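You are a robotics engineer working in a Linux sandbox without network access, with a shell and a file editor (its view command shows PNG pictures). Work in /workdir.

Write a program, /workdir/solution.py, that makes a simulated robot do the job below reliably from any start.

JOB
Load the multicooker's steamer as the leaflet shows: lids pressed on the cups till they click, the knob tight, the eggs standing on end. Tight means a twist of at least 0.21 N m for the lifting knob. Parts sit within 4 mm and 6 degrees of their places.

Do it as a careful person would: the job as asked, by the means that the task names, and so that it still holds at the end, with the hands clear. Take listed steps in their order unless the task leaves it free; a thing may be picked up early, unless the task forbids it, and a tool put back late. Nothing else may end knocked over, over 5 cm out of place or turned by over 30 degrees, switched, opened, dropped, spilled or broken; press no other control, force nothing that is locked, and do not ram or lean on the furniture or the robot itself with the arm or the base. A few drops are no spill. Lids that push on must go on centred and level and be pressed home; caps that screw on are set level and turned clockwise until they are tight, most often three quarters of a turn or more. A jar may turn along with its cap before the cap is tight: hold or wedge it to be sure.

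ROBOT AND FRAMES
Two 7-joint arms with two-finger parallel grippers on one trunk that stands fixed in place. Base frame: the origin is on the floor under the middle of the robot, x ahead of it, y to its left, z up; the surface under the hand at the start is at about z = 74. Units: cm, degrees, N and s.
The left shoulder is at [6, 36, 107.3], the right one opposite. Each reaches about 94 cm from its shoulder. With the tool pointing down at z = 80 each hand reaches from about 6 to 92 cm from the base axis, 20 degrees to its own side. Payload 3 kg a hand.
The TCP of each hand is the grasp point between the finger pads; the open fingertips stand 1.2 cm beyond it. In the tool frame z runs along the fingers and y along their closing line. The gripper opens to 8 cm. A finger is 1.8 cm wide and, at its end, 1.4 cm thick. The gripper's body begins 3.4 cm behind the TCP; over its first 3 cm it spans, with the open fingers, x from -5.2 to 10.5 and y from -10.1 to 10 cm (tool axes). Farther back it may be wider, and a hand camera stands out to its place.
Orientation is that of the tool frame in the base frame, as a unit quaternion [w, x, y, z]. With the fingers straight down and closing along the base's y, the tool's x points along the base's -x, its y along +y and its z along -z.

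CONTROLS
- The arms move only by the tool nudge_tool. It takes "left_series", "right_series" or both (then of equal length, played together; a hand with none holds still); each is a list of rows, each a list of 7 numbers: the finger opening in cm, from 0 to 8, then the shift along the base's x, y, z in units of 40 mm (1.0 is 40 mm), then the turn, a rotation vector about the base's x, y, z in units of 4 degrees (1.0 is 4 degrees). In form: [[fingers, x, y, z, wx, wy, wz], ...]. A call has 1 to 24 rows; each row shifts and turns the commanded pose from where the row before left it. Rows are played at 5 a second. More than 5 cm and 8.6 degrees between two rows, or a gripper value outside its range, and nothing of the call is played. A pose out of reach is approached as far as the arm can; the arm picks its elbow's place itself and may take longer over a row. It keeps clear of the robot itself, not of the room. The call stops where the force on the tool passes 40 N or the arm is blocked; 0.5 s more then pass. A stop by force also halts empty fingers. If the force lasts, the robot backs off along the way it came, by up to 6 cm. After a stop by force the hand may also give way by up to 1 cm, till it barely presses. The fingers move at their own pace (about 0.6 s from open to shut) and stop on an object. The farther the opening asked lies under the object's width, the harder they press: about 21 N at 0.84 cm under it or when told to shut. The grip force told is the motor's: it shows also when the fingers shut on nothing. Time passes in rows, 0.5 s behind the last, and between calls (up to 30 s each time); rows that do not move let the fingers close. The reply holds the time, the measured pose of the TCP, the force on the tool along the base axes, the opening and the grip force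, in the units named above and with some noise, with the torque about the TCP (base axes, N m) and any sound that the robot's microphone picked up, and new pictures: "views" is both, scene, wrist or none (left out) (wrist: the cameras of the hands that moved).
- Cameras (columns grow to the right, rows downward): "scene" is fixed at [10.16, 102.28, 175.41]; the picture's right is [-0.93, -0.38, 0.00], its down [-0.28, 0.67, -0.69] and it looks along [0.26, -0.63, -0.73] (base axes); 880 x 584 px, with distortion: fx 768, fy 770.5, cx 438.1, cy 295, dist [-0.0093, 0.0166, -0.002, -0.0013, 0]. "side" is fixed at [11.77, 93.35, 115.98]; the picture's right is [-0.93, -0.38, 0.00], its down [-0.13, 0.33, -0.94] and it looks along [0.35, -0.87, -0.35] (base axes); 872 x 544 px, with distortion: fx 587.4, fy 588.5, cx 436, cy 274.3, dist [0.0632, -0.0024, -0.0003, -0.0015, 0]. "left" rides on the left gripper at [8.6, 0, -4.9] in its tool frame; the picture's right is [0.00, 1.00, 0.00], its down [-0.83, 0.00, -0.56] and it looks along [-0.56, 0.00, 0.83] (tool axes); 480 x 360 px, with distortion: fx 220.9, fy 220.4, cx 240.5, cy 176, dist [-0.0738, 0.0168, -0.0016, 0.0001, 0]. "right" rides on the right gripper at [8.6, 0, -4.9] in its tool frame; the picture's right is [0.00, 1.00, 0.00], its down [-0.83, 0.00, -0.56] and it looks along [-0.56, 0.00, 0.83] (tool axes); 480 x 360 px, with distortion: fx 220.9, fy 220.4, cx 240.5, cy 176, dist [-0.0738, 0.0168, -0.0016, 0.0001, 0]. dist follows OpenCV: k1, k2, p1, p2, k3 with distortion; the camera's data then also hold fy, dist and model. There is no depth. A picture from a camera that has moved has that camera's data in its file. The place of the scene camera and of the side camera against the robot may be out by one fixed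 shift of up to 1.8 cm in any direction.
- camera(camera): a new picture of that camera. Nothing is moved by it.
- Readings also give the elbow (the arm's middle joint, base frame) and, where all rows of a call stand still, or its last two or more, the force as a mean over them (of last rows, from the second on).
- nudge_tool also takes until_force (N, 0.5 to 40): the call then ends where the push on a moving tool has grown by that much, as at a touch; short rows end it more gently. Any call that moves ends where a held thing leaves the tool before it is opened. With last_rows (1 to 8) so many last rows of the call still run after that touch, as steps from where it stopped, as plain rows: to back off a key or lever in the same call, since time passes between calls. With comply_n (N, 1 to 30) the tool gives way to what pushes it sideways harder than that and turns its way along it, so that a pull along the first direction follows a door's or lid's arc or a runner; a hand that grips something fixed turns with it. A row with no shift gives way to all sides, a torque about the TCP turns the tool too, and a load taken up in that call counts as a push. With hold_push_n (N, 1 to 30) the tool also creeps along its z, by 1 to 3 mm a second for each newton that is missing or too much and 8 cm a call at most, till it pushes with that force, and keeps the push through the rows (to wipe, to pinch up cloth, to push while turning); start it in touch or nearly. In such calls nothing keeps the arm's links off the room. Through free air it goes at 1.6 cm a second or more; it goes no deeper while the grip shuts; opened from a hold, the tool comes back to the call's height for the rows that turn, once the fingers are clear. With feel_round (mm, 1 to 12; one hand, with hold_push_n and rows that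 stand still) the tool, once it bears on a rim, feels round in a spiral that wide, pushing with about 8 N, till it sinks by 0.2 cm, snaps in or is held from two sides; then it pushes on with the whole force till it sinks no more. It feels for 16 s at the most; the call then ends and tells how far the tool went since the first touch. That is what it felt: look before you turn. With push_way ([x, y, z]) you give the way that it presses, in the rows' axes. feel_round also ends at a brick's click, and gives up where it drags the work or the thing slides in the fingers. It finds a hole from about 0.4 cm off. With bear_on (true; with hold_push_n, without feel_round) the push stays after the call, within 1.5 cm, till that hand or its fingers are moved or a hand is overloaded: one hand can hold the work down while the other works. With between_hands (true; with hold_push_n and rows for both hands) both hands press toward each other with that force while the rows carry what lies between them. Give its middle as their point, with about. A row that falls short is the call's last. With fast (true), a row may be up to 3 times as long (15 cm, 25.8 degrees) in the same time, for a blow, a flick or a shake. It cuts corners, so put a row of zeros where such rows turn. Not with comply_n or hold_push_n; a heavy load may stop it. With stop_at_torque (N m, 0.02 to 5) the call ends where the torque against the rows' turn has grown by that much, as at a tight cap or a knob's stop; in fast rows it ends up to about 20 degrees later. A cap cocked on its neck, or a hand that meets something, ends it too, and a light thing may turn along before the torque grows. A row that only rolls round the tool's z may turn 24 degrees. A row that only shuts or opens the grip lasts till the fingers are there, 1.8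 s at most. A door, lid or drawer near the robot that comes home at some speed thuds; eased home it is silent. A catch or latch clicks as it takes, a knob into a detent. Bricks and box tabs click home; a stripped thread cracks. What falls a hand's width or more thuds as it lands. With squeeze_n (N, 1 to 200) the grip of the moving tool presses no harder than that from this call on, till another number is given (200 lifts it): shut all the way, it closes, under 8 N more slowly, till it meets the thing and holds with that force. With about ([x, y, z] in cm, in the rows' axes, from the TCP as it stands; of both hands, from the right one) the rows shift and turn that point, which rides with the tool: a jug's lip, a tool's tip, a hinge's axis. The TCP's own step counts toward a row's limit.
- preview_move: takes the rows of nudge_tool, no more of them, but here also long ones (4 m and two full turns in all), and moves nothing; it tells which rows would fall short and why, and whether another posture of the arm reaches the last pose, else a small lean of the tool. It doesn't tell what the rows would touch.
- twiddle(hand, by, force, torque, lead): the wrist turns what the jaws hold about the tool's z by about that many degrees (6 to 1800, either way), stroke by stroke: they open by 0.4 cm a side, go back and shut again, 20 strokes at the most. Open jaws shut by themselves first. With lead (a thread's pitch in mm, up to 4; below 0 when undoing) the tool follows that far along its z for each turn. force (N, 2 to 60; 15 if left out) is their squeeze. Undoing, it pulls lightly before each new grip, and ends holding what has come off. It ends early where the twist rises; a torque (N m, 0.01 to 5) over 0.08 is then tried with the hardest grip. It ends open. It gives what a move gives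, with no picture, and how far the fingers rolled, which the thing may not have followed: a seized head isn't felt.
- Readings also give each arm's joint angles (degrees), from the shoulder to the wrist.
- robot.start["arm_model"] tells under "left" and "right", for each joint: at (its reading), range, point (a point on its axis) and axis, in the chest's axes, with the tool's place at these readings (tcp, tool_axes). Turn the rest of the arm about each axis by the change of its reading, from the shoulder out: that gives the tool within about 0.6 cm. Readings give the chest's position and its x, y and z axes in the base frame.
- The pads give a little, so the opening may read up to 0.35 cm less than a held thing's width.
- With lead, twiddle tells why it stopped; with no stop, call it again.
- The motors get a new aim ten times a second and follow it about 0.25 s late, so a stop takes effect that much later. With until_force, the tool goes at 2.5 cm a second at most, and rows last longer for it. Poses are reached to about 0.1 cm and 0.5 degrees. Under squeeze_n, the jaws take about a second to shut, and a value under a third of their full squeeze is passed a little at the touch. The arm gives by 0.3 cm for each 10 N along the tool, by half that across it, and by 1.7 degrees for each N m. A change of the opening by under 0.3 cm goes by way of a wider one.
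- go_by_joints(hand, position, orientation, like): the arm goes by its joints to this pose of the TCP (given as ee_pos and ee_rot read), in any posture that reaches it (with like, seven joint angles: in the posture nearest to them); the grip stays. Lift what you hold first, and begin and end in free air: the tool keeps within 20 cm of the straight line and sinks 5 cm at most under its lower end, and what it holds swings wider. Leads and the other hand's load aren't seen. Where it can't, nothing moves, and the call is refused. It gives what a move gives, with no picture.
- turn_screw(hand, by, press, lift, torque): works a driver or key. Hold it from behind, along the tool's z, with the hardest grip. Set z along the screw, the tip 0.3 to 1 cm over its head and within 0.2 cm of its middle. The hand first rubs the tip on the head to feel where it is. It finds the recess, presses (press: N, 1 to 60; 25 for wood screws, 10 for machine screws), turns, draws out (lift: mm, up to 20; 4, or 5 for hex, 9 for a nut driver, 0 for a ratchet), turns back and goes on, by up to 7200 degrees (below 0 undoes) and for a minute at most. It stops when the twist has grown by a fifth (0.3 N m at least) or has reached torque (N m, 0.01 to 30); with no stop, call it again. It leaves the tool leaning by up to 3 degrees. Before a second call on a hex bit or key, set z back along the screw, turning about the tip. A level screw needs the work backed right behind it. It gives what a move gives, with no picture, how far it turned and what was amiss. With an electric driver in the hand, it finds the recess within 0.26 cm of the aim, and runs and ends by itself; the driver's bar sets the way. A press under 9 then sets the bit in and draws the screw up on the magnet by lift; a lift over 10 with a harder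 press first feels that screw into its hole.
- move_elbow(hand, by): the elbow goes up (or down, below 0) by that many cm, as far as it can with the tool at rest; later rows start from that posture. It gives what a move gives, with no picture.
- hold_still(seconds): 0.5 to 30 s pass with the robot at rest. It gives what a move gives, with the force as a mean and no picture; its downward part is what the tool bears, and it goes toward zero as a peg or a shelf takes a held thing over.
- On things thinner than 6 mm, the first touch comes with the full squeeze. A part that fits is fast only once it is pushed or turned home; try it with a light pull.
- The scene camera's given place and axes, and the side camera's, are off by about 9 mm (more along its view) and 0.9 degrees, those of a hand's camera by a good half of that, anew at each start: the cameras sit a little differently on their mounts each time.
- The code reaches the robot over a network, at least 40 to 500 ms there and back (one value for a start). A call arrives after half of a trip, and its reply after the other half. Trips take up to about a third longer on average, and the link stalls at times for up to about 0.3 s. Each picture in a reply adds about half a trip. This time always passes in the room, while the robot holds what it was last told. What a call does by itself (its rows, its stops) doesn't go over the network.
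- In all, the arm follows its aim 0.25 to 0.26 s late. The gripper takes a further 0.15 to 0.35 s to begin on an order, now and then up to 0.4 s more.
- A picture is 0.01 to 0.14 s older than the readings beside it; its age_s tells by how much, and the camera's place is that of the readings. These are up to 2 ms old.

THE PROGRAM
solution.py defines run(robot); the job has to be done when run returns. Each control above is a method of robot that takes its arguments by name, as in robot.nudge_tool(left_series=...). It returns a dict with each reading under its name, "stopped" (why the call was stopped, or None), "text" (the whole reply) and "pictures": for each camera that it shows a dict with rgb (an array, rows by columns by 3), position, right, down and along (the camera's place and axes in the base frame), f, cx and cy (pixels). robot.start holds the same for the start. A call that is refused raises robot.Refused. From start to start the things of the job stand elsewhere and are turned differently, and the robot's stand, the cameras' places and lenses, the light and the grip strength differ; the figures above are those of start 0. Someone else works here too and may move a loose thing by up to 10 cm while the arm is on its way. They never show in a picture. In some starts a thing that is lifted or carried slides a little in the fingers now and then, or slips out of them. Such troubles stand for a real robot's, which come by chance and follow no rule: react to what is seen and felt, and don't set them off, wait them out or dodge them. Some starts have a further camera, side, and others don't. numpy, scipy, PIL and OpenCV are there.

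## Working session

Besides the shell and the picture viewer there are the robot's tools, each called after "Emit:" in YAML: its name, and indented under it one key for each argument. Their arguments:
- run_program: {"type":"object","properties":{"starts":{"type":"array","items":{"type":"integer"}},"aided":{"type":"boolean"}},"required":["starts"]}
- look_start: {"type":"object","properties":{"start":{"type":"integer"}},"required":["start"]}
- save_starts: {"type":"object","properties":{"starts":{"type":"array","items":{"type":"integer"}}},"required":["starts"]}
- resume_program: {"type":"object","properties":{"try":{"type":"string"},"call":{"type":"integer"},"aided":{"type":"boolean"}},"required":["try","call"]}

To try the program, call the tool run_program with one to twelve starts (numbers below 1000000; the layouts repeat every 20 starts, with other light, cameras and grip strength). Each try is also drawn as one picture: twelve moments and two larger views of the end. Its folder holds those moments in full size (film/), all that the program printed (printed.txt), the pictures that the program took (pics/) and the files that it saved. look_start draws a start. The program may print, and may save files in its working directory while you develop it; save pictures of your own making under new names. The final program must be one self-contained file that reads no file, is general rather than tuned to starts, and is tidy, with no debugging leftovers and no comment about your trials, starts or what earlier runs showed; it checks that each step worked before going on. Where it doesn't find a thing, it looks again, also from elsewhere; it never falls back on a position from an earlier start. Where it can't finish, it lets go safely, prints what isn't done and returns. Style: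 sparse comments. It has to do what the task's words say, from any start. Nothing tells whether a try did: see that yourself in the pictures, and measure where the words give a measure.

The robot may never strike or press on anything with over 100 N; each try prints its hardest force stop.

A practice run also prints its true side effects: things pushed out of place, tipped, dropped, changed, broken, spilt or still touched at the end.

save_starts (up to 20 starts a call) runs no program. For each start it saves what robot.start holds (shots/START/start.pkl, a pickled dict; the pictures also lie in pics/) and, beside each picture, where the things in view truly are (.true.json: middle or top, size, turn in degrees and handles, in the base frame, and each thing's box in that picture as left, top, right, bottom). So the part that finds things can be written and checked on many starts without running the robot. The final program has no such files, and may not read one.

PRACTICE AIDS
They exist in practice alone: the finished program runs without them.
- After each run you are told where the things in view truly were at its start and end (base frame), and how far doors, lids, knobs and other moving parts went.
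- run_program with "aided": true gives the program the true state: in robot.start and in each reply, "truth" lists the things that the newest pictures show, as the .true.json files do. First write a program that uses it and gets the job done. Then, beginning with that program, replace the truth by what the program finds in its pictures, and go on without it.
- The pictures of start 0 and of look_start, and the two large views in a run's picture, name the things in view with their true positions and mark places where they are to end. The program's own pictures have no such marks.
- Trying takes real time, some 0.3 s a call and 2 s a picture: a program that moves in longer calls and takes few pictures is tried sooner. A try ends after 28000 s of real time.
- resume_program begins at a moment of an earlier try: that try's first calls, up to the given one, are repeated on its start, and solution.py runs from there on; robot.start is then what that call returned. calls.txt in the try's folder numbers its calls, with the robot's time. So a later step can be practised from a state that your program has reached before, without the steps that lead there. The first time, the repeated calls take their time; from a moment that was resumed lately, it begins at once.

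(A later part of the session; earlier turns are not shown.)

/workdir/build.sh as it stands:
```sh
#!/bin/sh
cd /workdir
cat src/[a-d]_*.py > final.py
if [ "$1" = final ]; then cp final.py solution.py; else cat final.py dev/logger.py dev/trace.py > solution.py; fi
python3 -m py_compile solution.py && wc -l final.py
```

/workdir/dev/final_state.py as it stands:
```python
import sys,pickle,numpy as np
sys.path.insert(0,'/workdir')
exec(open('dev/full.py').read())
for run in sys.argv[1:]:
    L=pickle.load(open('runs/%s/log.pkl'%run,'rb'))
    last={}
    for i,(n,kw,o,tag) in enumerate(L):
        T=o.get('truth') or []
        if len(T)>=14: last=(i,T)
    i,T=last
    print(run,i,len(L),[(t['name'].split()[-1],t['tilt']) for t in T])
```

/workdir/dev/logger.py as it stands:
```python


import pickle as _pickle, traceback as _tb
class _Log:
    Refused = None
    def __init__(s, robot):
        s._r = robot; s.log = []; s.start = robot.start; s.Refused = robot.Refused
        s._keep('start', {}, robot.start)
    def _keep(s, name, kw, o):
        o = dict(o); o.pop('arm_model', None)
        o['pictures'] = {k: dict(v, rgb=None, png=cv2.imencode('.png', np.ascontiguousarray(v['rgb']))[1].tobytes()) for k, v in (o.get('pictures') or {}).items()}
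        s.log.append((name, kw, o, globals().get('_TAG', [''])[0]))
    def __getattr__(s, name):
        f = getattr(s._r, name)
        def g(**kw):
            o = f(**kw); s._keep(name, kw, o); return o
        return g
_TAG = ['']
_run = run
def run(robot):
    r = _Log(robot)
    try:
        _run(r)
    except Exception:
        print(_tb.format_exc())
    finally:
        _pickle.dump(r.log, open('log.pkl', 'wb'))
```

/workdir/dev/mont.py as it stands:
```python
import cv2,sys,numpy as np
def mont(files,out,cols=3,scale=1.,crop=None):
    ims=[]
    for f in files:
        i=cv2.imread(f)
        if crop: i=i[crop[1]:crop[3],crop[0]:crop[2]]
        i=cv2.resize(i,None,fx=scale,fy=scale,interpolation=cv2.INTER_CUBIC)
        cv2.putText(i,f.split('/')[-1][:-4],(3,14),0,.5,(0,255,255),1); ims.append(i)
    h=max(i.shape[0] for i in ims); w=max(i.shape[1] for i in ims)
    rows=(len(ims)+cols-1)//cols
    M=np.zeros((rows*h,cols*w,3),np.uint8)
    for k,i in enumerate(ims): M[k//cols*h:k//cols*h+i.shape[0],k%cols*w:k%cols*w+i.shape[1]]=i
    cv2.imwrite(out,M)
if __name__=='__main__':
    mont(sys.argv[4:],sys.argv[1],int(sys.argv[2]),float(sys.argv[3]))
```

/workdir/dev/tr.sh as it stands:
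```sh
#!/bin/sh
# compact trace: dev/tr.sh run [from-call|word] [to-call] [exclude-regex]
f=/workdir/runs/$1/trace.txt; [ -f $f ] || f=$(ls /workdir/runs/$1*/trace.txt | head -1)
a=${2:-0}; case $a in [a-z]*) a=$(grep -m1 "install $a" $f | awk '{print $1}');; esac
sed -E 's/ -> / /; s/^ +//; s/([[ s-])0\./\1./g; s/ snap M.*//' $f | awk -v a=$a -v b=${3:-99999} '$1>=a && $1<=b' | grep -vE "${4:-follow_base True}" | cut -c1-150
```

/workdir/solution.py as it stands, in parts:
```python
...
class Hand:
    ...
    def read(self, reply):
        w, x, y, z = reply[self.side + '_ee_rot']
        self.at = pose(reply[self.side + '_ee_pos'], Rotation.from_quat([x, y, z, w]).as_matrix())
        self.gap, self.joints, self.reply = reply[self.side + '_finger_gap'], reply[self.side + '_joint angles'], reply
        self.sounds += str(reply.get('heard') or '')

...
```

Emit:
run_program:
  starts: [192,193,194,196]
  aided: true

```text
start 192: the program ran to its end; ended at 1403 s after 521 calls; force stops 0; side effects: none; picture: runs/038_start192/film.png
truly, at the start (base frame, cm): steamer base middle [76.6, 14.5, 79.7], turned -160.0 degrees; pudding cup middle [60.1, 55.6, 76.1], turned -14.0 degrees; pudding cup middle [61.7, 43.3, 76.1], turned -169.0 degrees; pudding cup middle [58.9, 24.5, 76.1], turned -3.0 degrees; pudding cup middle [66.3, 34.3, 76.1], turned -81.0 degrees; spacer sleeve middle [57.9, 13.0, 77.4], turned -171.0 degrees; egg rack middle [82.6, 41.8, 75.0], turned 168.0 degrees; brown egg middle [73.8, -2.6, 77.5], turned -94.0 degrees; brown egg middle [73.3, -9.4, 77.5], turned -94.0 degrees; brown egg middle [72.8, -16.2, 77.5], turned -94.0 degrees; brown egg middle [80.6, -3.1, 77.5], turned -94.0 degrees; brown egg middle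 [80.1, -9.9, 77.5], turned -94.0 degrees; brown egg middle [65.4, -30.2, 76.8], turned 116.0 degrees; cup lid middle [53.8, -1.4, 75.1], turned 179.0 degrees; cup lid middle [53.0, -11.4, 75.1], turned -110.0 degrees; cup lid middle [62.7, -2.0, 75.1], turned 172.0 degrees
truly, at the end (base frame, cm): steamer base middle [76.4, 14.9, 79.7], turned 38.0 degrees; pudding cup middle [60.1, 55.6, 76.1], turned -14.0 degrees; pudding cup middle [61.7, 43.3, 76.1], turned -169.0 degrees; pudding cup middle [58.9, 24.5, 76.1], turned -3.0 degrees; pudding cup middle [66.3, 34.3, 76.1], turned -81.0 degrees; spacer sleeve middle [76.5, 14.9, 79.0], turned 27.0 degrees; egg rack middle [76.5, 14.9, 83.4], turned -22.0 degrees; brown egg middle [81.3, 18.7, 84.2], turned -16.0 degrees; brown egg middle [75.6, 21.0, 84.2], turned -109.0 degrees; brown egg middle [82.2, 12.5, 84.2], turned -130.0 degrees; brown egg middle [77.3, 8.7, 84.2], turned -84.0 degrees; brown egg middle [70.7, 17.2, 84.2], turned -126.0 degrees; brown egg middle [71.6, 11.1, 84.2], turned 95.0 degrees; cup lid middle [53.8, -1.4, 75.1], turned 179.0 degrees; cup lid middle [53.0, -11.4, 75.1], turned -110.0 degrees; cup lid middle [62.7, -2.0, 75.1], turned 172.0 degrees
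Trying again: the knob slipped out of the fingers.
Trying again: the egg does not sit right.
Trying again: the egg does not sit right.
Trying again: the egg does not sit right.
Trying again: the egg does not sit right.
Not done: 4 cup(s) not in place, 4 lid(s) not in place.

start 193: the program ran to its end; ended at 1453 s after 525 calls; force stops 0; side effects: none; picture: runs/038_start193/film.png
truly, at the start (base frame, cm): steamer base middle [33.5, -7.4, 79.7], turned -93.0 degrees; pudding cup middle [31.8, 11.9, 76.1], turned -87.0 degrees; pudding cup middle [42.8, 38.9, 76.1], turned -9.0 degrees; pudding cup middle [24.6, 23.5, 76.1], turned -7.0 degrees; pudding cup middle [34.9, 20.6, 76.1], turned -128.0 degrees; spacer sleeve middle [24.8, 6.4, 77.4], turned 110.0 degrees; egg rack middle [57.7, 18.8, 75.0], turned -172.0 degrees; brown egg middle [50.5, -12.9, 77.5], turned -69.0 degrees; brown egg middle [52.9, -19.2, 77.5], turned -69.0 degrees; brown egg middle [55.2, -25.6, 77.5], turned -69.0 degrees; brown egg middle [56.8, -10.5, 77.5], turned -69.0 degrees; brown egg middle [59.2, -16.8, 77.5], turned -69.0 degrees; brown egg middle [61.6, -23.2, 77.5], turned -69.0 degrees; cup lid middle [27.3, -22.1, 75.1], turned -77.0 degrees; cup lid middle [27.0, -33.0, 75.1], turned -90.0 degrees; cup lid middle [39.1, -22.6, 75.1], turned -146.0 degrees
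truly, at the end (base frame, cm): steamer base middle [33.3, -7.7, 79.7], turned -95.0 degrees; pudding cup middle [31.8, 11.9, 76.1], turned -87.0 degrees; pudding cup middle [42.8, 38.9, 76.1], turned -9.0 degrees; pudding cup middle [24.6, 23.5, 76.1], turned -7.0 degrees; pudding cup middle [34.9, 20.6, 76.1], turned -128.0 degrees; spacer sleeve middle [33.3, -7.6, 79.0], turned 86.0 degrees; egg rack middle [33.3, -7.6, 83.4], turned 146.0 degrees; brown egg middle [33.7, -1.5, 84.2], turned 110.0 degrees; brown egg middle [38.4, -11.1, 84.2], turned 40.0 degrees; brown egg middle [28.1, -4.2, 84.2], turned 87.0 degrees; brown egg middle [38.8, -4.9, 84.2], turned -72.0 degrees; brown egg middle [32.8, -13.9, 84.2], turned 77.0 degrees; brown egg middle [27.7, -10.3, 84.2], turned -111.0 degrees; cup lid middle [27.3, -22.1, 75.1], turned -77.0 degrees; cup lid middle [27.0, -33.0, 75.1], turned -90.0 degrees; cup lid middle [39.1, -22.6, 75.1], turned -146.0 degrees
Trying again: the knob slipped out of the fingers.
Trying again: the egg does not sit right.
Trying again: the egg does not sit right.
Trying again: the egg does not sit right.
Trying again: the egg does not sit right.
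Not done: 4 cup(s) not in place, 4 lid(s) not in place.

start 194: the program ran to its end; ended at 1476 s after 515 calls; force stops 0; side effects: none; picture: runs/038_start194/film.png
truly, at the start (base frame, cm): steamer base middle [53.5, 6.4, 79.7], turned 90.0 degrees; pudding cup middle [32.4, 19.7, 76.1], turned 4.0 degrees; pudding cup middle [35.2, 6.7, 76.1], turned 43.0 degrees; pudding cup middle [44.8, 39.9, 76.1], turned -72.0 degrees; pudding cup middle [48.2, 22.8, 76.1], turned -98.0 degrees; spacer sleeve middle [35.6, 31.2, 77.4], turned -15.0 degrees; egg rack middle [62.8, 30.9, 75.0], turned -83.0 degrees; brown egg middle [54.2, -22.9, 77.5], turned -68.0 degrees; brown egg middle [56.8, -29.2, 77.5], turned -68.0 degrees; brown egg middle [59.4, -35.5, 77.5], turned -68.0 degrees; brown egg middle [60.5, -20.4, 77.5], turned -68.0 degrees; brown egg middle [63.1, -26.7, 77.5], turned -68.0 degrees; brown egg middle [65.7, -33.0, 77.5], turned -68.0 degrees; cup lid middle [41.0, -14.8, 75.1], turned 130.0 degrees; cup lid middle [31.6, -17.8, 75.1], turned -99.0 degrees; cup lid middle [31.1, -4.5, 75.1], turned 168.0 degrees
truly, at the end (base frame, cm): steamer base middle [53.3, 6.3, 79.7], turned 87.0 degrees; pudding cup middle [32.4, 19.7, 76.1], turned 4.0 degrees; pudding cup middle [35.2, 6.7, 76.1], turned 43.0 degrees; pudding cup middle [44.8, 39.9, 76.1], turned -72.0 degrees; pudding cup middle [48.2, 22.8, 76.1], turned -98.0 degrees; spacer sleeve middle [53.3, 6.4, 79.0], turned -48.0 degrees; egg rack middle [53.3, 6.3, 83.4], turned -94.0 degrees; brown egg middle [53.7, 12.5, 84.2], turned -123.0 degrees; brown egg middle [48.2, 9.7, 84.2], turned -42.0 degrees; brown egg middle [47.8, 3.5, 84.2], turned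 -119.0 degrees; brown egg middle [58.9, 9.1, 84.2], turned -70.0 degrees; brown egg middle [58.5, 2.9, 84.2], turned -49.0 degrees; brown egg middle [53.0, 0.1, 84.2], turned -16.0 degrees; cup lid middle [41.0, -14.8, 75.1], turned 130.0 degrees; cup lid middle [31.6, -17.8, 75.1], turned -99.0 degrees; cup lid middle [31.1, -4.5, 75.1], turned 168.0 degrees
Trying again: the knob slipped out of the fingers.
Trying again: the egg does not sit right.
Trying again: the egg does not sit right.
Trying again: the egg does not sit right.
Trying again: the egg does not sit right.
Not done: 4 cup(s) not in place, 4 lid(s) not in place.

start 196: the program ran to its end; ended at 1453 s after 505 calls; force stops 0; side effects: none; picture: runs/038_start196/film.png
truly, at the start (base frame, cm): steamer base middle [60.0, 6.9, 79.7], turned -99.0 degrees; pudding cup middle [40.4, 0.8, 76.1], turned 111.0 degrees; pudding cup middle [32.8, 29.7, 76.1], turned -58.0 degrees; pudding cup middle [42.8, 22.4, 76.1], turned 111.0 degrees; pudding cup middle [35.2, 52.1, 76.1], turned -70.0 degrees; spacer sleeve middle [39.2, 12.9, 77.4], turned 25.0 degrees; egg rack middle [55.8, 44.7, 75.0], turned -170.0 degrees; brown egg middle [51.5, -13.3, 77.5], turned -93.0 degrees; brown egg middle [51.2, -20.1, 77.5], turned -93.0 degrees; brown egg middle [50.9, -26.9, 77.5], turned -93.0 degrees; brown egg middle [58.3, -13.7, 77.5], turned -93.0 degrees; brown egg middle [58.0, -20.4, 77.5], turned -93.0 degrees; brown egg middle [48.3, -39.9, 76.8], turned -84.0 degrees; cup lid middle [31.2, -2.4, 75.1], turned 5.0 degrees; cup lid middle [33.6, -21.2, 75.1], turned -63.0 degrees; cup lid middle [40.1, -10.6, 75.1], turned -95.0 degrees
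truly, at the end (base frame, cm): steamer base middle [59.7, 6.8, 79.7], turned -103.0 degrees; pudding cup middle [40.4, 0.8, 76.1], turned 111.0 degrees; pudding cup middle [32.8, 29.7, 76.1], turned -58.0 degrees; pudding cup middle [42.8, 22.4, 76.1], turned 111.0 degrees; pudding cup middle [35.2, 52.1, 76.1], turned -70.0 degrees; spacer sleeve middle [59.7, 6.9, 79.0], turned 22.0 degrees; egg rack middle [59.7, 6.9, 83.4], turned 137.0 degrees; brown egg middle [61.0, 12.9, 84.2], turned -19.0 degrees; brown egg middle [55.1, 11.0, 84.2], turned 5.0 degrees; brown egg middle [58.3, 0.8, 84.2], turned -46.0 degrees; brown egg middle [65.6, 8.7, 84.2], turned -86.0 degrees; brown egg middle [64.2, 2.6, 84.2], turned 11.0 degrees; brown egg middle [53.7, 5.0, 84.2], turned -122.0 degrees; cup lid middle [31.2, -2.4, 75.1], turned 5.0 degrees; cup lid middle [33.6, -21.2, 75.1], turned -63.0 degrees; cup lid middle [40.1, -10.6, 75.1], turned -95.0 degrees
Trying again: the knob slipped out of the fingers.
Trying again: the egg does not sit right.
Trying again: the egg does not sit right.
Trying again: the egg does not sit right.
Trying again: the egg does not sit right.
Not done: 4 cup(s) not in place, 4 lid(s) not in place.
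```

```bash
cd /workdir; python3 dev/final_state.py $(cd runs; ls -d 038*) | sed "s/[()']//g; s/base.*rack/rack/; s/lid.*//"; for s in 192 193 194 196; do grep -E "examine -> 5v egg" runs/038_start$s/trace.txt | sed -E 's/.* (t[0-9.]+) s.*(T[0-9]+)/\1 \2/' | tr '\n' ';'; echo; done; dev/tr.sh 038_start192 knob 150 | head -24;  dev/tr.sh 038_start196 knob 140 | head -20
```

```text
038_start192 521 522 [rack, 0, egg, 0, egg, 1, egg, 1, egg, 1, egg, 0, egg, 2, 
038_start193 525 526 [rack, 0, egg, 1, egg, 2, egg, 1, egg, 1, egg, 3, egg, 0, 
038_start194 515 516 [rack, 0, egg, 2, egg, 0, egg, 1, egg, 1, egg, 1, egg, 1, 
038_start196 505 506 [rack, 0, egg, 2, egg, 0, egg, 1, egg, 0, egg, 2, egg, 1, 
t12.4 T13;t12.2 T11;t9.9 T11;t12.8 T14;
t10.0 T10;t16.9 T19;t11.3 T14;t14.9 T15;
t17.7 T19;t11.5 T13;t18.1 T19;t16.7 T17;
t11.5 T11;t10.7 T11;t12.7 T14;t8.6 T10;
80 follow_base False s.00 ERR[-.06 .05 -.06] T0 y-.2
80 examine 1v rack[76.55 14.56 82.32] y19.7 s.69 off[.01 .01 -.03] ERR[.05 -.04 -.08] T0 y-.3
80 install knob 192s
81 route Plan(4.7 left knob grasp<52 -28 78 y-60 p0> release<77 15 88 y-30 p0>)
83 spot knob[51.87 -27.57 73.94] s.42
87 pick knob[.08 -.00 3.83] t179.7 gap 3.07
92 check_grip knob[.11 .00 3.75] t179.4
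94 FORCED KNOB RELEASE
95 screw_on RAISED Mishap('the knob slipped out of the fingers')
97 search knob, [76.59 14.57 87.21]
103 locate knob x2 knob[67.47 15.39 77.06] t88.5 s.42 cpu34
103 examine 2v knob[76.53 14.49 84.99] t1.5 s.59 off[.04 -.04 .64]
109 locate knob x0  cpu11
110 route Plan(0.2 left knob grasp<77 15 89 y-22 p2> release<77 15 88 y-30 p0>)
118 locate knob x0  cpu13
118 spot knob[76.45 14.62 85.02] t2.2 s.60 cpu13
122 pick knob[-.05 .00 3.73] t179.1 gap 3.11 cpu14
132 screw [(None, 1030.0), (None, 900.0), ('the twist at the wrist rose to the torque asked for', 140.0)]
137 screw [('the twist at the wrist rose to the torque asked for', 140.0), ('the twist at the wrist rose to the torque asked for', 141.0)]
139 screw_on True off[-.22 .23 .31]  M-.18
142 examine 1v knob[76.30 14.83 84.37] t0.6 s.57 off[-.07 .03 .02]
142 install egg 540s
143 route Plan(7.8 left egg grasp<74 -3 78 y-60 p-8> release<82 17 85 y-0 p-8>)
145 spot egg[73.83 -2.60 74.61] s.80 ERR[.03 .00 -.05] T0
77 follow_base False s.00 ERR[.09 -.02 -.01] T0 y0.2
77 examine 1v rack[59.92 6.93 82.37] t0.1 y81.2 s.63 off[-.06 .05 -.02] ERR[.02 .03 -.03] T0 y0.2
77 install knob 206s
79 route Plan(0.1 right knob grasp<42 -34 78 y0 p0> release<60 7 88 y51 p0>)
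81 spot knob[42.01 -33.95 73.99] s.52
85 pick knob[.05 -.01 3.75] t179.7 gap 3.08
90 check_grip knob[.07 -.01 3.65] t179.7
94 feel_round None
94 FORCED KNOB RELEASE
95 screw_on RAISED Mishap('the knob slipped out of the fingers')
97 search knob, [59.66  6.64 87.24]
103 locate knob x2 knob[61.40 2.18 75.85] t96.8 s.58 cpu37
103 examine 2v knob[59.64 6.69 84.94] t0.8 s.61 off[-.24 -.24 .55]
109 locate knob x0  cpu6
115 locate knob x0  cpu10
118 unwind right
119 route Plan(0.1 left knob grasp<60 7 89 y-43 p0> release<60 7 88 y-39 p0>)
128 locate knob x0  cpu11
128 spot knob[59.59 6.72 85.04] t1.3 s.63 cpu11
132 pick knob[-.02 .01 3.75] t179.7 gap 3.09 cpu12
```

```bash
cd /workdir; ./build.sh final; cp -r src src_039; awk 'length>120' solution.py | wc -l; grep -nE "truth|open\(|pickle|_say|start [0-9]|trial" solution.py; python3 - <<'E'
import ast,re
s=open('/workdir/solution.py').read(); t=ast.parse(s)
names={n.name for n in ast.walk(t) if isinstance(n,(ast.FunctionDef,ast.ClassDef))}|{n.id for n in ast.walk(t) if isinstance(n,ast.Name)}|{a.name for n in ast.walk(t) if isinstance(n,ast.ImportFrom) for a in n.names}
print('used once:',[n for n in names if len(re.findall(r'\b%s\b'%n,s))==1])
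E
```

```text
1702 final.py
0
used once: ['Exception', 'getattr', 'tuple', 'str', 'run']
```

Emit:
run_program:
  starts: [212,213,214,215,216,217,218,219,220,221,222,223]

```text
start 212: the program ran to its end; ended at 1568 s after 559 calls; force stops 0; side effects: none; picture: runs/039_start212/film.png
truly, at the start (base frame, cm): steamer base middle [76.6, 14.5, 79.7], turned -160.0 degrees; pudding cup middle [60.1, 55.5, 76.1], turned -14.0 degrees; pudding cup middle [61.7, 43.3, 76.1], turned -169.0 degrees; pudding cup middle [58.9, 24.5, 76.1], turned -3.0 degrees; pudding cup middle [66.3, 34.3, 76.1], turned -81.0 degrees; spacer sleeve middle [57.9, 13.0, 77.4], turned -171.0 degrees; egg rack middle [82.6, 41.8, 75.0], turned 168.0 degrees; brown egg middle [73.8, -2.6, 77.5], turned -94.0 degrees; brown egg middle [73.3, -9.4, 77.5], turned -94.0 degrees; brown egg middle [72.8, -16.2, 77.5], turned -94.0 degrees; brown egg middle [80.6, -3.1, 77.5], turned -94.0 degrees; brown egg middle [80.1, -9.9, 77.5], turned -94.0 degrees; brown egg middle [65.4, -30.3, 76.8], turned 116.0 degrees; cup lid middle [53.8, -1.4, 75.1], turned 179.0 degrees; cup lid middle [53.0, -11.4, 75.1], turned -110.0 degrees; cup lid middle [62.7, -2.0, 75.1], turned 172.0 degrees
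truly, at the end (base frame, cm): steamer base middle [76.8, 14.6, 79.7], turned -162.0 degrees; pudding cup middle [71.7, 17.1, 76.5], turned -95.0 degrees; pudding cup middle [74.3, 9.6, 76.5], turned 50.0 degrees; pudding cup middle [81.7, 12.1, 76.5], turned 16.0 degrees; pudding cup middle [79.2, 19.5, 76.5], turned -152.0 degrees; spacer sleeve middle [76.8, 14.5, 79.0], turned -172.0 degrees; egg rack middle [76.7, 14.5, 83.4], turned 138.0 degrees; brown egg middle [82.6, 16.5, 84.2], turned -34.0 degrees; brown egg middle [78.0, 20.6, 84.2], turned -115.0 degrees; brown egg middle [81.4, 10.4, 84.2], turned -145.0 degrees; brown egg middle [75.5, 8.4, 84.2], turned -113.0 degrees; brown egg middle [72.1, 18.7, 84.2], turned -144.0 degrees; brown egg middle [70.9, 12.6, 84.2], turned 116.0 degrees; cup lid middle [79.2, 19.5, 79.2], turned -93.0 degrees; cup lid middle [71.7, 17.1, 79.2], turned -41.0 degrees; cup lid middle [81.7, 12.1, 79.2], turned -160.0 degrees
Trying again: the cup slipped out of the fingers.
Trying again: the cup slipped out of the fingers.
Trying again: the egg does not sit right.
The steamer is loaded.

start 213: the program ran to its end; ended at 1363 s after 447 calls; force stops 0; side effects: none; picture: runs/039_start213/film.png
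truly, at the start (base frame, cm): steamer base middle [33.5, -7.4, 79.7], turned -93.0 degrees; pudding cup middle [31.8, 11.9, 76.1], turned -87.0 degrees; pudding cup middle [42.8, 38.9, 76.1], turned -9.0 degrees; pudding cup middle [24.6, 23.5, 76.1], turned -7.0 degrees; pudding cup middle [34.9, 20.6, 76.1], turned -128.0 degrees; spacer sleeve middle [24.8, 6.4, 77.4], turned 110.0 degrees; egg rack middle [57.7, 18.8, 75.0], turned -172.0 degrees; brown egg middle [50.5, -12.8, 77.5], turned -69.0 degrees; brown egg middle [52.9, -19.2, 77.5], turned -69.0 degrees; brown egg middle [55.2, -25.6, 77.5], turned -69.0 degrees; brown egg middle [56.8, -10.5, 77.5], turned -69.0 degrees; brown egg middle [59.2, -16.8, 77.5], turned -69.0 degrees; brown egg middle [61.6, -23.2, 77.5], turned -69.0 degrees; cup lid middle [27.3, -22.1, 75.1], turned -77.0 degrees; cup lid middle [27.0, -32.9, 75.1], turned -90.0 degrees; cup lid middle [39.1, -22.6, 75.1], turned -146.0 degrees
truly, at the end (base frame, cm): steamer base middle [33.5, -7.4, 79.7], turned -93.0 degrees; pudding cup middle [37.7, -3.7, 76.5], turned -90.0 degrees; pudding cup middle [29.3, -11.0, 76.5], turned -122.0 degrees; pudding cup middle [29.7, -3.3, 76.5], turned 29.0 degrees; pudding cup middle [37.2, -11.5, 76.5], turned -170.0 degrees; spacer sleeve middle [33.5, -7.4, 79.0], turned 77.0 degrees; egg rack middle [33.5, -7.3, 83.4], turned 147.0 degrees; brown egg middle [33.8, -1.1, 84.2], turned -82.0 degrees; brown egg middle [38.7, -10.7, 84.2], turned -103.0 degrees; brown egg middle [28.3, -4.0, 84.2], turned 87.0 degrees; brown egg middle [39.0, -4.5, 84.2], turned -82.0 degrees; brown egg middle [33.1, -13.5, 84.2], turned -142.0 degrees; brown egg middle [27.9, -10.1, 84.2], turned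 -62.0 degrees; cup lid middle [37.2, -11.5, 79.2], turned -71.0 degrees; cup lid middle [29.3, -11.0, 79.2], turned -143.0 degrees; cup lid middle [37.7, -3.7, 79.2], turned -128.0 degrees
The steamer is loaded.

start 214: the program ran to its end; ended at 809 s after 302 calls; force stops 0; side effects: none; picture: runs/039_start214/film.png
truly, at the start (base frame, cm): steamer base middle [53.5, 6.4, 79.7], turned 90.0 degrees; pudding cup middle [32.4, 19.7, 76.1], turned 4.0 degrees; pudding cup middle [35.2, 6.7, 76.1], turned 43.0 degrees; pudding cup middle [44.8, 39.9, 76.1], turned -72.0 degrees; pudding cup middle [48.2, 22.8, 76.1], turned -98.0 degrees; spacer sleeve middle [35.6, 31.2, 77.4], turned -15.0 degrees; egg rack middle [62.8, 30.9, 75.0], turned -83.0 degrees; brown egg middle [54.2, -23.0, 77.5], turned -68.0 degrees; brown egg middle [56.8, -29.3, 77.5], turned -68.0 degrees; brown egg middle [59.4, -35.6, 77.5], turned -68.0 degrees; brown egg middle [60.5, -20.4, 77.5], turned -68.0 degrees; brown egg middle [63.1, -26.7, 77.5], turned -68.0 degrees; brown egg middle [65.7, -33.0, 77.5], turned -68.0 degrees; cup lid middle [41.0, -14.8, 75.1], turned 130.0 degrees; cup lid middle [31.6, -17.9, 75.1], turned -99.0 degrees; cup lid middle [31.1, -4.5, 75.1], turned 168.0 degrees
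truly, at the end (base frame, cm): steamer base middle [53.5, 6.4, 79.7], turned 90.0 degrees; pudding cup middle [37.7, 12.6, 76.1], turned 2.0 degrees; pudding cup middle [57.4, 10.3, 76.5], turned 43.0 degrees; pudding cup middle [44.8, 39.9, 76.1], turned -72.0 degrees; pudding cup middle [48.2, 22.8, 76.1], turned -98.0 degrees; spacer sleeve middle [35.6, 31.2, 77.4], turned -15.0 degrees; egg rack middle [62.8, 30.9, 75.0], turned -83.0 degrees; brown egg middle [54.2, -23.0, 77.5], turned -68.0 degrees; brown egg middle [56.8, -29.3, 77.5], turned -68.0 degrees; brown egg middle [59.4, -35.6, 77.5], turned -68.0 degrees; brown egg middle [60.5, -20.4, 77.5], turned -68.0 degrees; brown egg middle [63.1, -26.7, 77.5], turned -68.0 degrees; brown egg middle [65.7, -33.0, 77.5], turned -68.0 degrees; cup lid middle [41.0, -14.8, 75.1], turned 130.0 degrees; cup lid middle [31.6, -17.9, 75.1], turned -99.0 degrees; cup lid middle [31.1, -4.5, 75.1], turned 168.0 degrees
Trying again: the cup is not between the fingers.
Trying again: the cup is not between the fingers.
Trying again: the cup is not between the fingers.
Trying again: the cup is not between the fingers.
Trying again: the cup is not between the fingers.
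Trying again: the cup is not between the fingers.
Trying again: the cup was not where it had been.
Trying again: the cup is not between the fingers.
Trying again: the cup is not between the fingers.
Trying again: the cup is not between the fingers.
Giving up: the cup could not be put in its place.
Not done: 1 rack(s) not in place, 3 cup(s) not in place, 4 lid(s) not in place, 6 egg(s) not in place, 1 sleeve(s) not in place, 1 knob(s) not in place, knob not tight.

start 215: the program ran to its end; ended at 1143 s after 421 calls; force stops 0; side effects: none; picture: runs/039_start215/film.png
truly, at the start (base frame, cm): steamer base middle [71.0, 11.4, 79.7], turned -69.0 degrees; pudding cup middle [44.6, 48.9, 76.1], turned -176.0 degrees; pudding cup middle [53.2, 47.5, 76.1], turned -90.0 degrees; pudding cup middle [49.3, 14.1, 76.1], turned -135.0 degrees; pudding cup middle [45.4, 34.1, 76.1], turned -96.0 degrees; spacer sleeve middle [51.5, 55.9, 77.4], turned -137.0 degrees; egg rack middle [70.0, 40.8, 75.0], turned 19.0 degrees; brown egg middle [61.8, -7.5, 77.5], turned -93.0 degrees; brown egg middle [61.4, -14.2, 77.5], turned -93.0 degrees; brown egg middle [61.1, -21.0, 77.5], turned -93.0 degrees; brown egg middle [68.6, -7.8, 77.5], turned -93.0 degrees; brown egg middle [68.2, -14.6, 77.5], turned -93.0 degrees; brown egg middle [67.9, -21.4, 77.5], turned -93.0 degrees; cup lid middle [42.9, -1.8, 75.1], turned 46.0 degrees; cup lid middle [42.9, -13.5, 75.1], turned -105.0 degrees; cup lid middle [51.9, 2.1, 75.1], turned -106.0 degrees
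truly, at the end (base frame, cm): steamer base middle [71.0, 11.4, 79.7], turned -69.0 degrees; pudding cup middle [65.8, 13.7, 76.5], turned 115.0 degrees; pudding cup middle [68.8, 6.2, 76.5], turned -149.0 degrees; pudding cup middle [76.1, 9.2, 76.5], turned -95.0 degrees; pudding cup middle [73.2, 16.6, 76.5], turned -165.0 degrees; spacer sleeve middle [71.0, 11.4, 79.0], turned -176.0 degrees; egg rack middle [71.0, 11.4, 83.4], turned -9.0 degrees; brown egg middle [74.9, 16.2, 84.2], turned -21.0 degrees; brown egg middle [77.1, 10.5, 84.2], turned -83.0 degrees; brown egg middle [67.1, 6.6, 84.2], turned -72.0 degrees; brown egg middle [68.7, 17.2, 84.2], turned -72.0 degrees; brown egg middle [64.9, 12.3, 84.2], turned -143.0 degrees; brown egg middle [73.2, 5.6, 84.2], turned -32.0 degrees; cup lid middle [73.2, 16.6, 79.2], turned 147.0 degrees; cup lid middle [65.8, 13.7, 79.2], turned -104.0 degrees; cup lid middle [76.1, 9.2, 79.2], turned -55.0 degrees
The steamer is loaded.

start 216: the program ran to its end; ended at 1389 s after 487 calls; force stops 0; side effects: none; picture: runs/039_start216/film.png
truly, at the start (base frame, cm): steamer base middle [60.0, 6.9, 79.7], turned -99.0 degrees; pudding cup middle [40.4, 0.8, 76.1], turned 111.0 degrees; pudding cup middle [32.8, 29.7, 76.1], turned -58.0 degrees; pudding cup middle [42.8, 22.4, 76.1], turned 111.0 degrees; pudding cup middle [35.2, 52.1, 76.1], turned -70.0 degrees; spacer sleeve middle [39.2, 12.9, 77.4], turned 25.0 degrees; egg rack middle [55.8, 44.7, 75.0], turned -170.0 degrees; brown egg middle [51.5, -13.3, 77.5], turned -93.0 degrees; brown egg middle [51.2, -20.1, 77.5], turned -93.0 degrees; brown egg middle [50.9, -26.9, 77.5], turned -93.0 degrees; brown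 egg middle [58.3, -13.7, 77.5], turned -93.0 degrees; brown egg middle [58.0, -20.4, 77.5], turned -93.0 degrees; brown egg middle [48.3, -39.9, 76.8], turned -84.0 degrees; cup lid middle [31.2, -2.4, 75.1], turned 5.0 degrees; cup lid middle [33.6, -21.2, 75.1], turned -63.0 degrees; cup lid middle [40.1, -10.6, 75.1], turned -95.0 degrees
truly, at the end (base frame, cm): steamer base middle [60.0, 6.9, 79.7], turned -99.0 degrees; pudding cup middle [63.2, 2.4, 76.5], turned 103.0 degrees; pudding cup middle [55.5, 3.7, 76.5], turned -137.0 degrees; pudding cup middle [64.5, 10.1, 76.5], turned -178.0 degrees; pudding cup middle [56.6, 11.4, 76.5], turned -109.0 degrees; spacer sleeve middle [59.9, 7.0, 79.0], turned 46.0 degrees; egg rack middle [59.9, 6.9, 83.4], turned 141.0 degrees; brown egg middle [60.9, 13.0, 84.2], turned -61.0 degrees; brown egg middle [55.1, 10.8, 84.2], turned -161.0 degrees; brown egg middle [59.0, 0.8, 84.2], turned -50.0 degrees; brown egg middle [65.7, 9.1, 84.2], turned -82.0 degrees; brown egg middle [64.8, 3.0, 84.2], turned -171.0 degrees; brown egg middle [54.2, 4.6, 84.2], turned -62.0 degrees; cup lid middle [63.2, 2.4, 79.2], turned 47.0 degrees; cup lid middle [55.5, 3.7, 79.2], turned -111.0 degrees; cup lid middle [64.5, 10.1, 79.2], turned -73.0 degrees
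Trying again: the cup slipped out of the fingers.
Trying again: the rack slipped out of the fingers.
The steamer is loaded.

start 217: the program ran to its end; ended at 1304 s after 474 calls; force stops 0; side effects: none; picture: runs/039_start217/film.png
truly, at the start (base frame, cm): steamer base middle [54.3, 10.0, 79.7], turned -90.0 degrees; pudding cup middle [38.8, 20.4, 76.1], turned -115.0 degrees; pudding cup middle [42.6, 43.9, 76.1], turned 28.0 degrees; pudding cup middle [46.8, 24.8, 76.1], turned -97.0 degrees; pudding cup middle [41.9, 35.5, 76.1], turned -82.0 degrees; spacer sleeve middle [59.0, 44.5, 77.4], turned -132.0 degrees; egg rack middle [61.6, 30.7, 75.0], turned -5.0 degrees; brown egg middle [57.6, -6.2, 77.5], turned -85.0 degrees; brown egg middle [58.2, -13.0, 77.5], turned -85.0 degrees; brown egg middle [58.8, -19.7, 77.5], turned -85.0 degrees; brown egg middle [64.4, -5.6, 77.5], turned -85.0 degrees; brown egg middle [65.0, -12.4, 77.5], turned -85.0 degrees; brown egg middle [76.5, -23.8, 76.8], turned -138.0 degrees; cup lid middle [37.2, -8.0, 75.1], turned -79.0 degrees; cup lid middle [38.4, -20.6, 75.1], turned -99.0 degrees; cup lid middle [40.1, 8.0, 75.1], turned -97.0 degrees
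truly, at the end (base frame, cm): steamer base middle [54.3, 10.0, 79.7], turned -90.0 degrees; pudding cup middle [58.2, 13.9, 76.5], turned -55.0 degrees; pudding cup middle [50.3, 6.0, 76.5], turned -92.0 degrees; pudding cup middle [58.2, 6.0, 76.5], turned -154.0 degrees; pudding cup middle [50.3, 13.9, 76.5], turned -43.0 degrees; spacer sleeve middle [54.3, 10.0, 79.0], turned -174.0 degrees; egg rack middle [54.3, 10.0, 83.4], turned -31.0 degrees; brown egg middle [48.9, 13.2, 84.2], turned -155.0 degrees; brown egg middle [59.7, 13.1, 84.2], turned -85.0 degrees; brown egg middle [54.2, 3.8, 84.2], turned -55.0 degrees; brown egg middle [59.6, 6.9, 84.2], turned -126.0 degrees; brown egg middle [54.3, 16.2, 84.2], turned -65.0 degrees; brown egg middle [48.9, 7.0, 84.2], turned -129.0 degrees; cup lid middle [50.3, 13.9, 79.2], turned -20.0 degrees; cup lid middle [50.3, 6.0, 79.2], turned -60.0 degrees; cup lid middle [58.2, 13.9, 79.2], turned -47.0 degrees
Trying again: the cup is not between the fingers.
The steamer is loaded.

start 218: the program ran to its end; ended at 1144 s after 425 calls; force stops 0; side effects: none; picture: runs/039_start218/film.png
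truly, at the start (base frame, cm): steamer base middle [63.4, 4.9, 79.7], turned -171.0 degrees; pudding cup middle [43.6, 17.9, 76.1], turned -123.0 degrees; pudding cup middle [38.7, 37.8, 76.1], turned -12.0 degrees; pudding cup middle [45.5, -6.9, 76.1], turned -90.0 degrees; pudding cup middle [45.6, 29.4, 76.1], turned 165.0 degrees; spacer sleeve middle [50.2, 46.3, 77.4], turned -118.0 degrees; egg rack middle [65.7, 34.1, 75.0], turned -63.0 degrees; brown egg middle [63.2, -20.2, 77.5], turned -96.0 degrees; brown egg middle [62.5, -26.9, 77.5], turned -96.0 degrees; brown egg middle [61.8, -33.7, 77.5], turned -96.0 degrees; brown egg middle [70.0, -20.9, 77.5], turned -96.0 degrees; brown egg middle [69.3, -27.6, 77.5], turned -96.0 degrees; brown egg middle [68.6, -34.4, 77.5], turned -96.0 degrees; cup lid middle [37.5, -12.6, 75.1], turned -34.0 degrees; cup lid middle [39.2, -21.7, 75.1], turned -87.0 degrees; cup lid middle [50.3, -16.0, 75.1], turned -45.0 degrees
truly, at the end (base frame, cm): steamer base middle [63.3, 4.8, 79.7], turned -171.0 degrees; pudding cup middle [66.6, 9.3, 76.5], turned -173.0 degrees; pudding cup middle [58.8, 8.1, 76.5], turned -73.0 degrees; pudding cup middle [67.8, 1.6, 76.5], turned -40.0 degrees; pudding cup middle [60.0, 0.3, 76.5], turned 74.0 degrees; spacer sleeve middle [63.4, 4.8, 79.0], turned -158.0 degrees; egg rack middle [63.3, 4.8, 83.4], turned -111.0 degrees; brown egg middle [65.5, 10.6, 84.2], turned -77.0 degrees; brown egg middle [67.3, 0.0, 84.2], turned 53.0 degrees; brown egg middle [61.1, -1.0, 84.2], turned -67.0 degrees; brown egg middle [69.4, 5.8, 84.2], turned -98.0 degrees; brown egg middle [59.4, 9.6, 84.2], turned 13.0 degrees; brown egg middle [57.2, 3.8, 84.2], turned -97.0 degrees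; cup lid middle [66.6, 9.3, 79.2], turned -55.0 degrees; cup lid middle [58.8, 8.1, 79.2], turned 2.0 degrees; cup lid middle [67.8, 1.6, 79.2], turned -86.0 degrees
The steamer is loaded.

start 219: the program ran to its end; ended at 1262 s after 440 calls; force stops 0; side effects: none; picture: runs/039_start219/film.png
truly, at the start (base frame, cm): steamer base middle [59.1, -4.8, 79.7], turned 150.0 degrees; pudding cup middle [45.5, 19.7, 76.1], turned 63.0 degrees; pudding cup middle [40.0, 0.0, 76.1], turned 34.0 degrees; pudding cup middle [38.6, 11.4, 76.1], turned -92.0 degrees; pudding cup middle [42.8, 33.9, 76.1], turned -73.0 degrees; spacer sleeve middle [38.7, 21.8, 77.4], turned 30.0 degrees; egg rack middle [65.2, 34.5, 75.0], turned 151.0 degrees; brown egg middle [59.6, -27.4, 77.5], turned -76.0 degrees; brown egg middle [61.2, -34.0, 77.5], turned -76.0 degrees; brown egg middle [62.9, -40.6, 77.5], turned -76.0 degrees; brown egg middle [66.2, -25.8, 77.5], turned -76.0 degrees; brown egg middle [67.8, -32.4, 77.5], turned -76.0 degrees; brown egg middle [69.5, -39.0, 77.5], turned -76.0 degrees; cup lid middle [38.1, -17.1, 75.1], turned -118.0 degrees; cup lid middle [38.4, -32.6, 75.1], turned 21.0 degrees; cup lid middle [48.7, -22.3, 75.1], turned -88.0 degrees
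truly, at the end (base frame, cm): steamer base middle [59.0, -4.9, 79.7], turned 150.0 degrees; pudding cup middle [57.7, 0.5, 76.5], turned 53.0 degrees; pudding cup middle [64.4, -3.5, 76.5], turned 13.0 degrees; pudding cup middle [60.4, -10.4, 76.5], turned -147.0 degrees; pudding cup middle [53.6, -6.4, 76.5], turned 130.0 degrees; spacer sleeve middle [59.0, -4.9, 79.0], turned 30.0 degrees; egg rack middle [59.1, -4.9, 83.4], turned 90.0 degrees; brown egg middle [59.1, 1.3, 84.2], turned 84.0 degrees; brown egg middle [53.7, -1.8, 84.2], turned -36.0 degrees; brown egg middle [59.0, -11.1, 84.2], turned -23.0 degrees; brown egg middle [64.4, -1.8, 84.2], turned -86.0 degrees; brown egg middle [64.4, -8.0, 84.2], turned 165.0 degrees; brown egg middle [53.7, -8.0, 84.2], turned -54.0 degrees; cup lid middle [60.4, -10.4, 79.2], turned -88.0 degrees; cup lid middle [53.6, -6.4, 79.2], turned 50.0 degrees; cup lid middle [64.4, -3.5, 79.2], turned -68.0 degrees
The steamer is loaded.

start 220: the program ran to its end; ended at 1770 s after 648 calls; force stops 0; side effects: none; picture: runs/039_start220/film.png
truly, at the start (base frame, cm): steamer base middle [49.8, 4.0, 79.7], turned -41.0 degrees; pudding cup middle [29.7, 19.4, 76.1], turned 39.0 degrees; pudding cup middle [35.5, 52.2, 76.1], turned -6.0 degrees; pudding cup middle [32.2, 40.8, 76.1], turned 28.0 degrees; pudding cup middle [37.2, 30.2, 76.1], turned -125.0 degrees; spacer sleeve middle [54.5, 47.0, 77.4], turned 78.0 degrees; egg rack middle [52.5, 33.6, 75.0], turned -91.0 degrees; brown egg middle [45.6, -18.7, 77.5], turned -91.0 degrees; brown egg middle [45.5, -25.5, 77.5], turned -91.0 degrees; brown egg middle [45.4, -32.3, 77.5], turned -91.0 degrees; brown egg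 middle [52.4, -18.8, 77.5], turned -91.0 degrees; brown egg middle [52.3, -25.6, 77.5], turned -91.0 degrees; brown egg middle [52.2, -32.4, 77.5], turned -91.0 degrees; cup lid middle [26.5, -12.5, 75.1], turned -19.0 degrees; cup lid middle [28.9, -22.5, 75.1], turned -120.0 degrees; cup lid middle [29.5, 4.5, 75.1], turned 147.0 degrees
truly, at the end (base frame, cm): steamer base middle [49.7, 4.0, 79.7], turned -41.0 degrees; pudding cup middle [55.3, 4.3, 76.5], turned -13.0 degrees; pudding cup middle [49.4, 9.5, 76.5], turned -76.0 degrees; pudding cup middle [44.2, 3.7, 76.5], turned -112.0 degrees; pudding cup middle [50.1, -1.6, 76.5], turned 134.0 degrees; spacer sleeve middle [49.7, 4.0, 79.0], turned 37.0 degrees; egg rack middle [49.7, 4.0, 83.4], turned -102.0 degrees; brown egg middle [43.9, 2.1, 84.2], turned 71.0 degrees; brown egg middle [54.4, -0.1, 84.2], turned -93.0 degrees; brown egg middle [48.5, -2.0, 84.2], turned 142.0 degrees; brown egg middle [55.6, 6.0, 84.2], turned -86.0 degrees; brown egg middle [51.0, 10.1, 84.2], turned -21.0 degrees; brown egg middle [45.1, 8.1, 84.2], turned 60.0 degrees; cup lid middle [50.1, -1.6, 79.2], turned 0.0 degrees; cup lid middle [44.2, 3.7, 79.2], turned -69.0 degrees; cup lid middle [55.3, 4.3, 79.2], turned 116.0 degrees
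Trying again: the lid slipped out of the fingers.
Trying again: the egg slipped out of the fingers.
Trying again: the egg slipped out of the fingers.
Trying again: the egg does not sit right.
The steamer is loaded.

start 221: the program ran to its end; ended at 1427 s after 534 calls; force stops 0; side effects: none; picture: runs/039_start221/film.png
truly, at the start (base frame, cm): steamer base middle [51.7, 8.8, 79.7], turned -85.0 degrees; pudding cup middle [35.8, 18.8, 76.1], turned 156.0 degrees; pudding cup middle [35.7, 53.8, 76.1], turned 92.0 degrees; pudding cup middle [35.6, 35.6, 76.1], turned 29.0 degrees; pudding cup middle [37.7, 44.7, 76.1], turned -102.0 degrees; spacer sleeve middle [25.9, 34.1, 77.4], turned -28.0 degrees; egg rack middle [55.4, 35.5, 75.0], turned 139.0 degrees; brown egg middle [52.2, -7.8, 77.5], turned -102.0 degrees; brown egg middle [50.9, -14.5, 77.5], turned -102.0 degrees; brown egg middle [49.5, -21.1, 77.5], turned -102.0 degrees; brown egg middle [58.9, -9.2, 77.5], turned -102.0 degrees; brown egg middle [57.5, -15.9, 77.5], turned -102.0 degrees; brown egg middle [56.2, -22.5, 77.5], turned -102.0 degrees; cup lid middle [29.9, -6.7, 75.1], turned -103.0 degrees; cup lid middle [29.3, -18.4, 75.1], turned -109.0 degrees; cup lid middle [33.6, 5.7, 75.1], turned 4.0 degrees
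truly, at the end (base frame, cm): steamer base middle [51.6, 8.7, 79.7], turned -85.0 degrees; pudding cup middle [55.9, 5.1, 76.5], turned -178.0 degrees; pudding cup middle [47.3, 12.3, 76.5], turned 68.0 degrees; pudding cup middle [48.1, 4.4, 76.5], turned -46.0 degrees; pudding cup middle [55.2, 13.0, 76.5], turned 123.0 degrees; spacer sleeve middle [51.6, 8.7, 79.0], turned -51.0 degrees; egg rack middle [51.6, 8.7, 83.4], turned 95.0 degrees; brown egg middle [56.7, 12.3, 84.2], turned -156.0 degrees; brown egg middle [57.2, 6.1, 84.2], turned -76.0 degrees; brown egg middle [52.1, 2.5, 84.2], turned -57.0 degrees; brown egg middle [51.1, 14.9, 84.2], turned -46.0 degrees; brown egg middle [46.0, 11.3, 84.2], turned -156.0 degrees; brown egg middle [46.5, 5.2, 84.2], turned -96.0 degrees; cup lid middle [55.2, 13.0, 79.2], turned -87.0 degrees; cup lid middle [47.3, 12.3, 79.2], turned -34.0 degrees; cup lid middle [55.9, 5.1, 79.2], turned 48.0 degrees
Trying again: the rack slipped out of the fingers.
Trying again: the knob slipped out of the fingers.
Trying again: the egg does not sit right.
The steamer is loaded.

start 222: the program ran to its end; ended at 1199 s after 442 calls; force stops 0; side effects: none; picture: runs/039_start222/film.png
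truly, at the start (base frame, cm): steamer base middle [49.6, 5.9, 79.7], turned -90.0 degrees; pudding cup middle [40.8, 47.6, 76.1], turned 49.0 degrees; pudding cup middle [31.9, 32.6, 76.1], turned 89.0 degrees; pudding cup middle [33.5, 7.9, 76.1], turned 120.0 degrees; pudding cup middle [33.0, 20.3, 76.1], turned -86.0 degrees; spacer sleeve middle [52.0, 19.3, 77.4], turned 33.0 degrees; egg rack middle [57.5, 38.9, 75.0], turned 81.0 degrees; brown egg middle [52.9, -17.7, 77.5], turned -59.0 degrees; brown egg middle [56.3, -23.5, 77.5], turned -59.0 degrees; brown egg middle [59.8, -29.4, 77.5], turned -59.0 degrees; brown egg middle [58.7, -14.2, 77.5], turned -59.0 degrees; brown egg middle [62.2, -20.1, 77.5], turned -59.0 degrees; brown egg middle [65.7, -25.9, 77.5], turned -59.0 degrees; cup lid middle [29.3, -3.8, 75.1], turned -139.0 degrees; cup lid middle [32.3, -16.2, 75.1], turned -72.0 degrees; cup lid middle [40.7, -9.5, 75.1], turned 0.0 degrees
truly, at the end (base frame, cm): steamer base middle [49.5, 6.1, 79.7], turned -90.0 degrees; pudding cup middle [45.5, 10.0, 76.5], turned 29.0 degrees; pudding cup middle [45.5, 2.1, 76.5], turned 10.0 degrees; pudding cup middle [53.4, 10.0, 76.5], turned 122.0 degrees; pudding cup middle [53.4, 2.1, 76.5], turned -126.0 degrees; spacer sleeve middle [49.4, 6.1, 79.0], turned 31.0 degrees; egg rack middle [49.4, 6.1, 83.4], turned 30.0 degrees; brown egg middle [49.4, 12.3, 84.2], turned 80.0 degrees; brown egg middle [44.0, 9.2, 84.2], turned -40.0 degrees; brown egg middle [49.5, -0.1, 84.2], turned -20.0 degrees; brown egg middle [54.8, 9.3, 84.2], turned -69.0 degrees; brown egg middle [54.8, 3.1, 84.2], turned 170.0 degrees; brown egg middle [44.1, 3.0, 84.2], turned -49.0 degrees; cup lid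 middle [53.4, 2.1, 79.2], turned -89.0 degrees; cup lid middle [45.5, 2.1, 79.2], turned -111.0 degrees; cup lid middle [53.4, 10.0, 79.2], turned 19.0 degrees
The steamer is loaded.

start 223: the program ran to its end; ended at 1320 s after 473 calls; force stops 0; side effects: none; picture: runs/039_start223/film.png
truly, at the start (base frame, cm): steamer base middle [47.0, 11.1, 79.7], turned 89.0 degrees; pudding cup middle [29.6, 19.1, 76.1], turned -41.0 degrees; pudding cup middle [29.9, 43.7, 76.1], turned 132.0 degrees; pudding cup middle [46.3, 27.9, 76.1], turned 156.0 degrees; pudding cup middle [32.6, 34.8, 76.1], turned -65.0 degrees; spacer sleeve middle [41.0, 44.8, 77.4], turned -139.0 degrees; egg rack middle [61.3, 39.1, 75.0], turned 175.0 degrees; brown egg middle [48.8, -5.2, 77.5], turned -90.0 degrees; brown egg middle [48.9, -12.0, 77.5], turned -90.0 degrees; brown egg middle [48.9, -18.8, 77.5], turned -90.0 degrees; brown egg middle [55.6, -5.2, 77.5], turned -90.0 degrees; brown egg middle [55.7, -12.0, 77.5], turned -90.0 degrees; brown egg middle [55.7, -18.8, 77.5], turned -90.0 degrees; cup lid middle [34.7, -6.8, 75.1], turned 90.0 degrees; cup lid middle [26.7, -14.9, 75.1], turned -103.0 degrees; cup lid middle [31.0, 3.1, 75.1], turned -2.0 degrees
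truly, at the end (base frame, cm): steamer base middle [47.0, 11.1, 79.7], turned 89.0 degrees; pudding cup middle [50.9, 7.1, 76.5], turned -22.0 degrees; pudding cup middle [43.1, 7.2, 76.5], turned 21.0 degrees; pudding cup middle [51.1, 14.9, 76.5], turned -165.0 degrees; pudding cup middle [43.1, 15.1, 76.5], turned -26.0 degrees; spacer sleeve middle [47.1, 11.1, 79.0], turned -179.0 degrees; egg rack middle [47.0, 11.1, 83.4], turned 150.0 degrees; brown egg middle [52.4, 14.2, 84.2], turned -160.0 degrees; brown egg middle [47.0, 17.3, 84.2], turned -12.0 degrees; brown egg middle [52.4, 8.0, 84.2], turned -140.0 degrees; brown egg middle [41.6, 8.0, 84.2], turned 145.0 degrees; brown egg middle [47.0, 4.9, 84.2], turned -169.0 degrees; brown egg middle [41.6, 14.2, 84.2], turned -140.0 degrees; cup lid middle [50.9, 7.1, 79.2], turned 119.0 degrees; cup lid middle [43.1, 7.2, 79.2], turned -133.0 degrees; cup lid middle [51.1, 14.9, 79.2], turned -2.0 degrees
The steamer is loaded.
```

```bash
cd /workdir; ls runs/039_start214/pics/*.png | wc -l; python3 dev/mont.py view/m039a.png 6 0.52 $(ls runs/039_start214/pics/*.png | sed -n 24,53p)
```

```text
124
```

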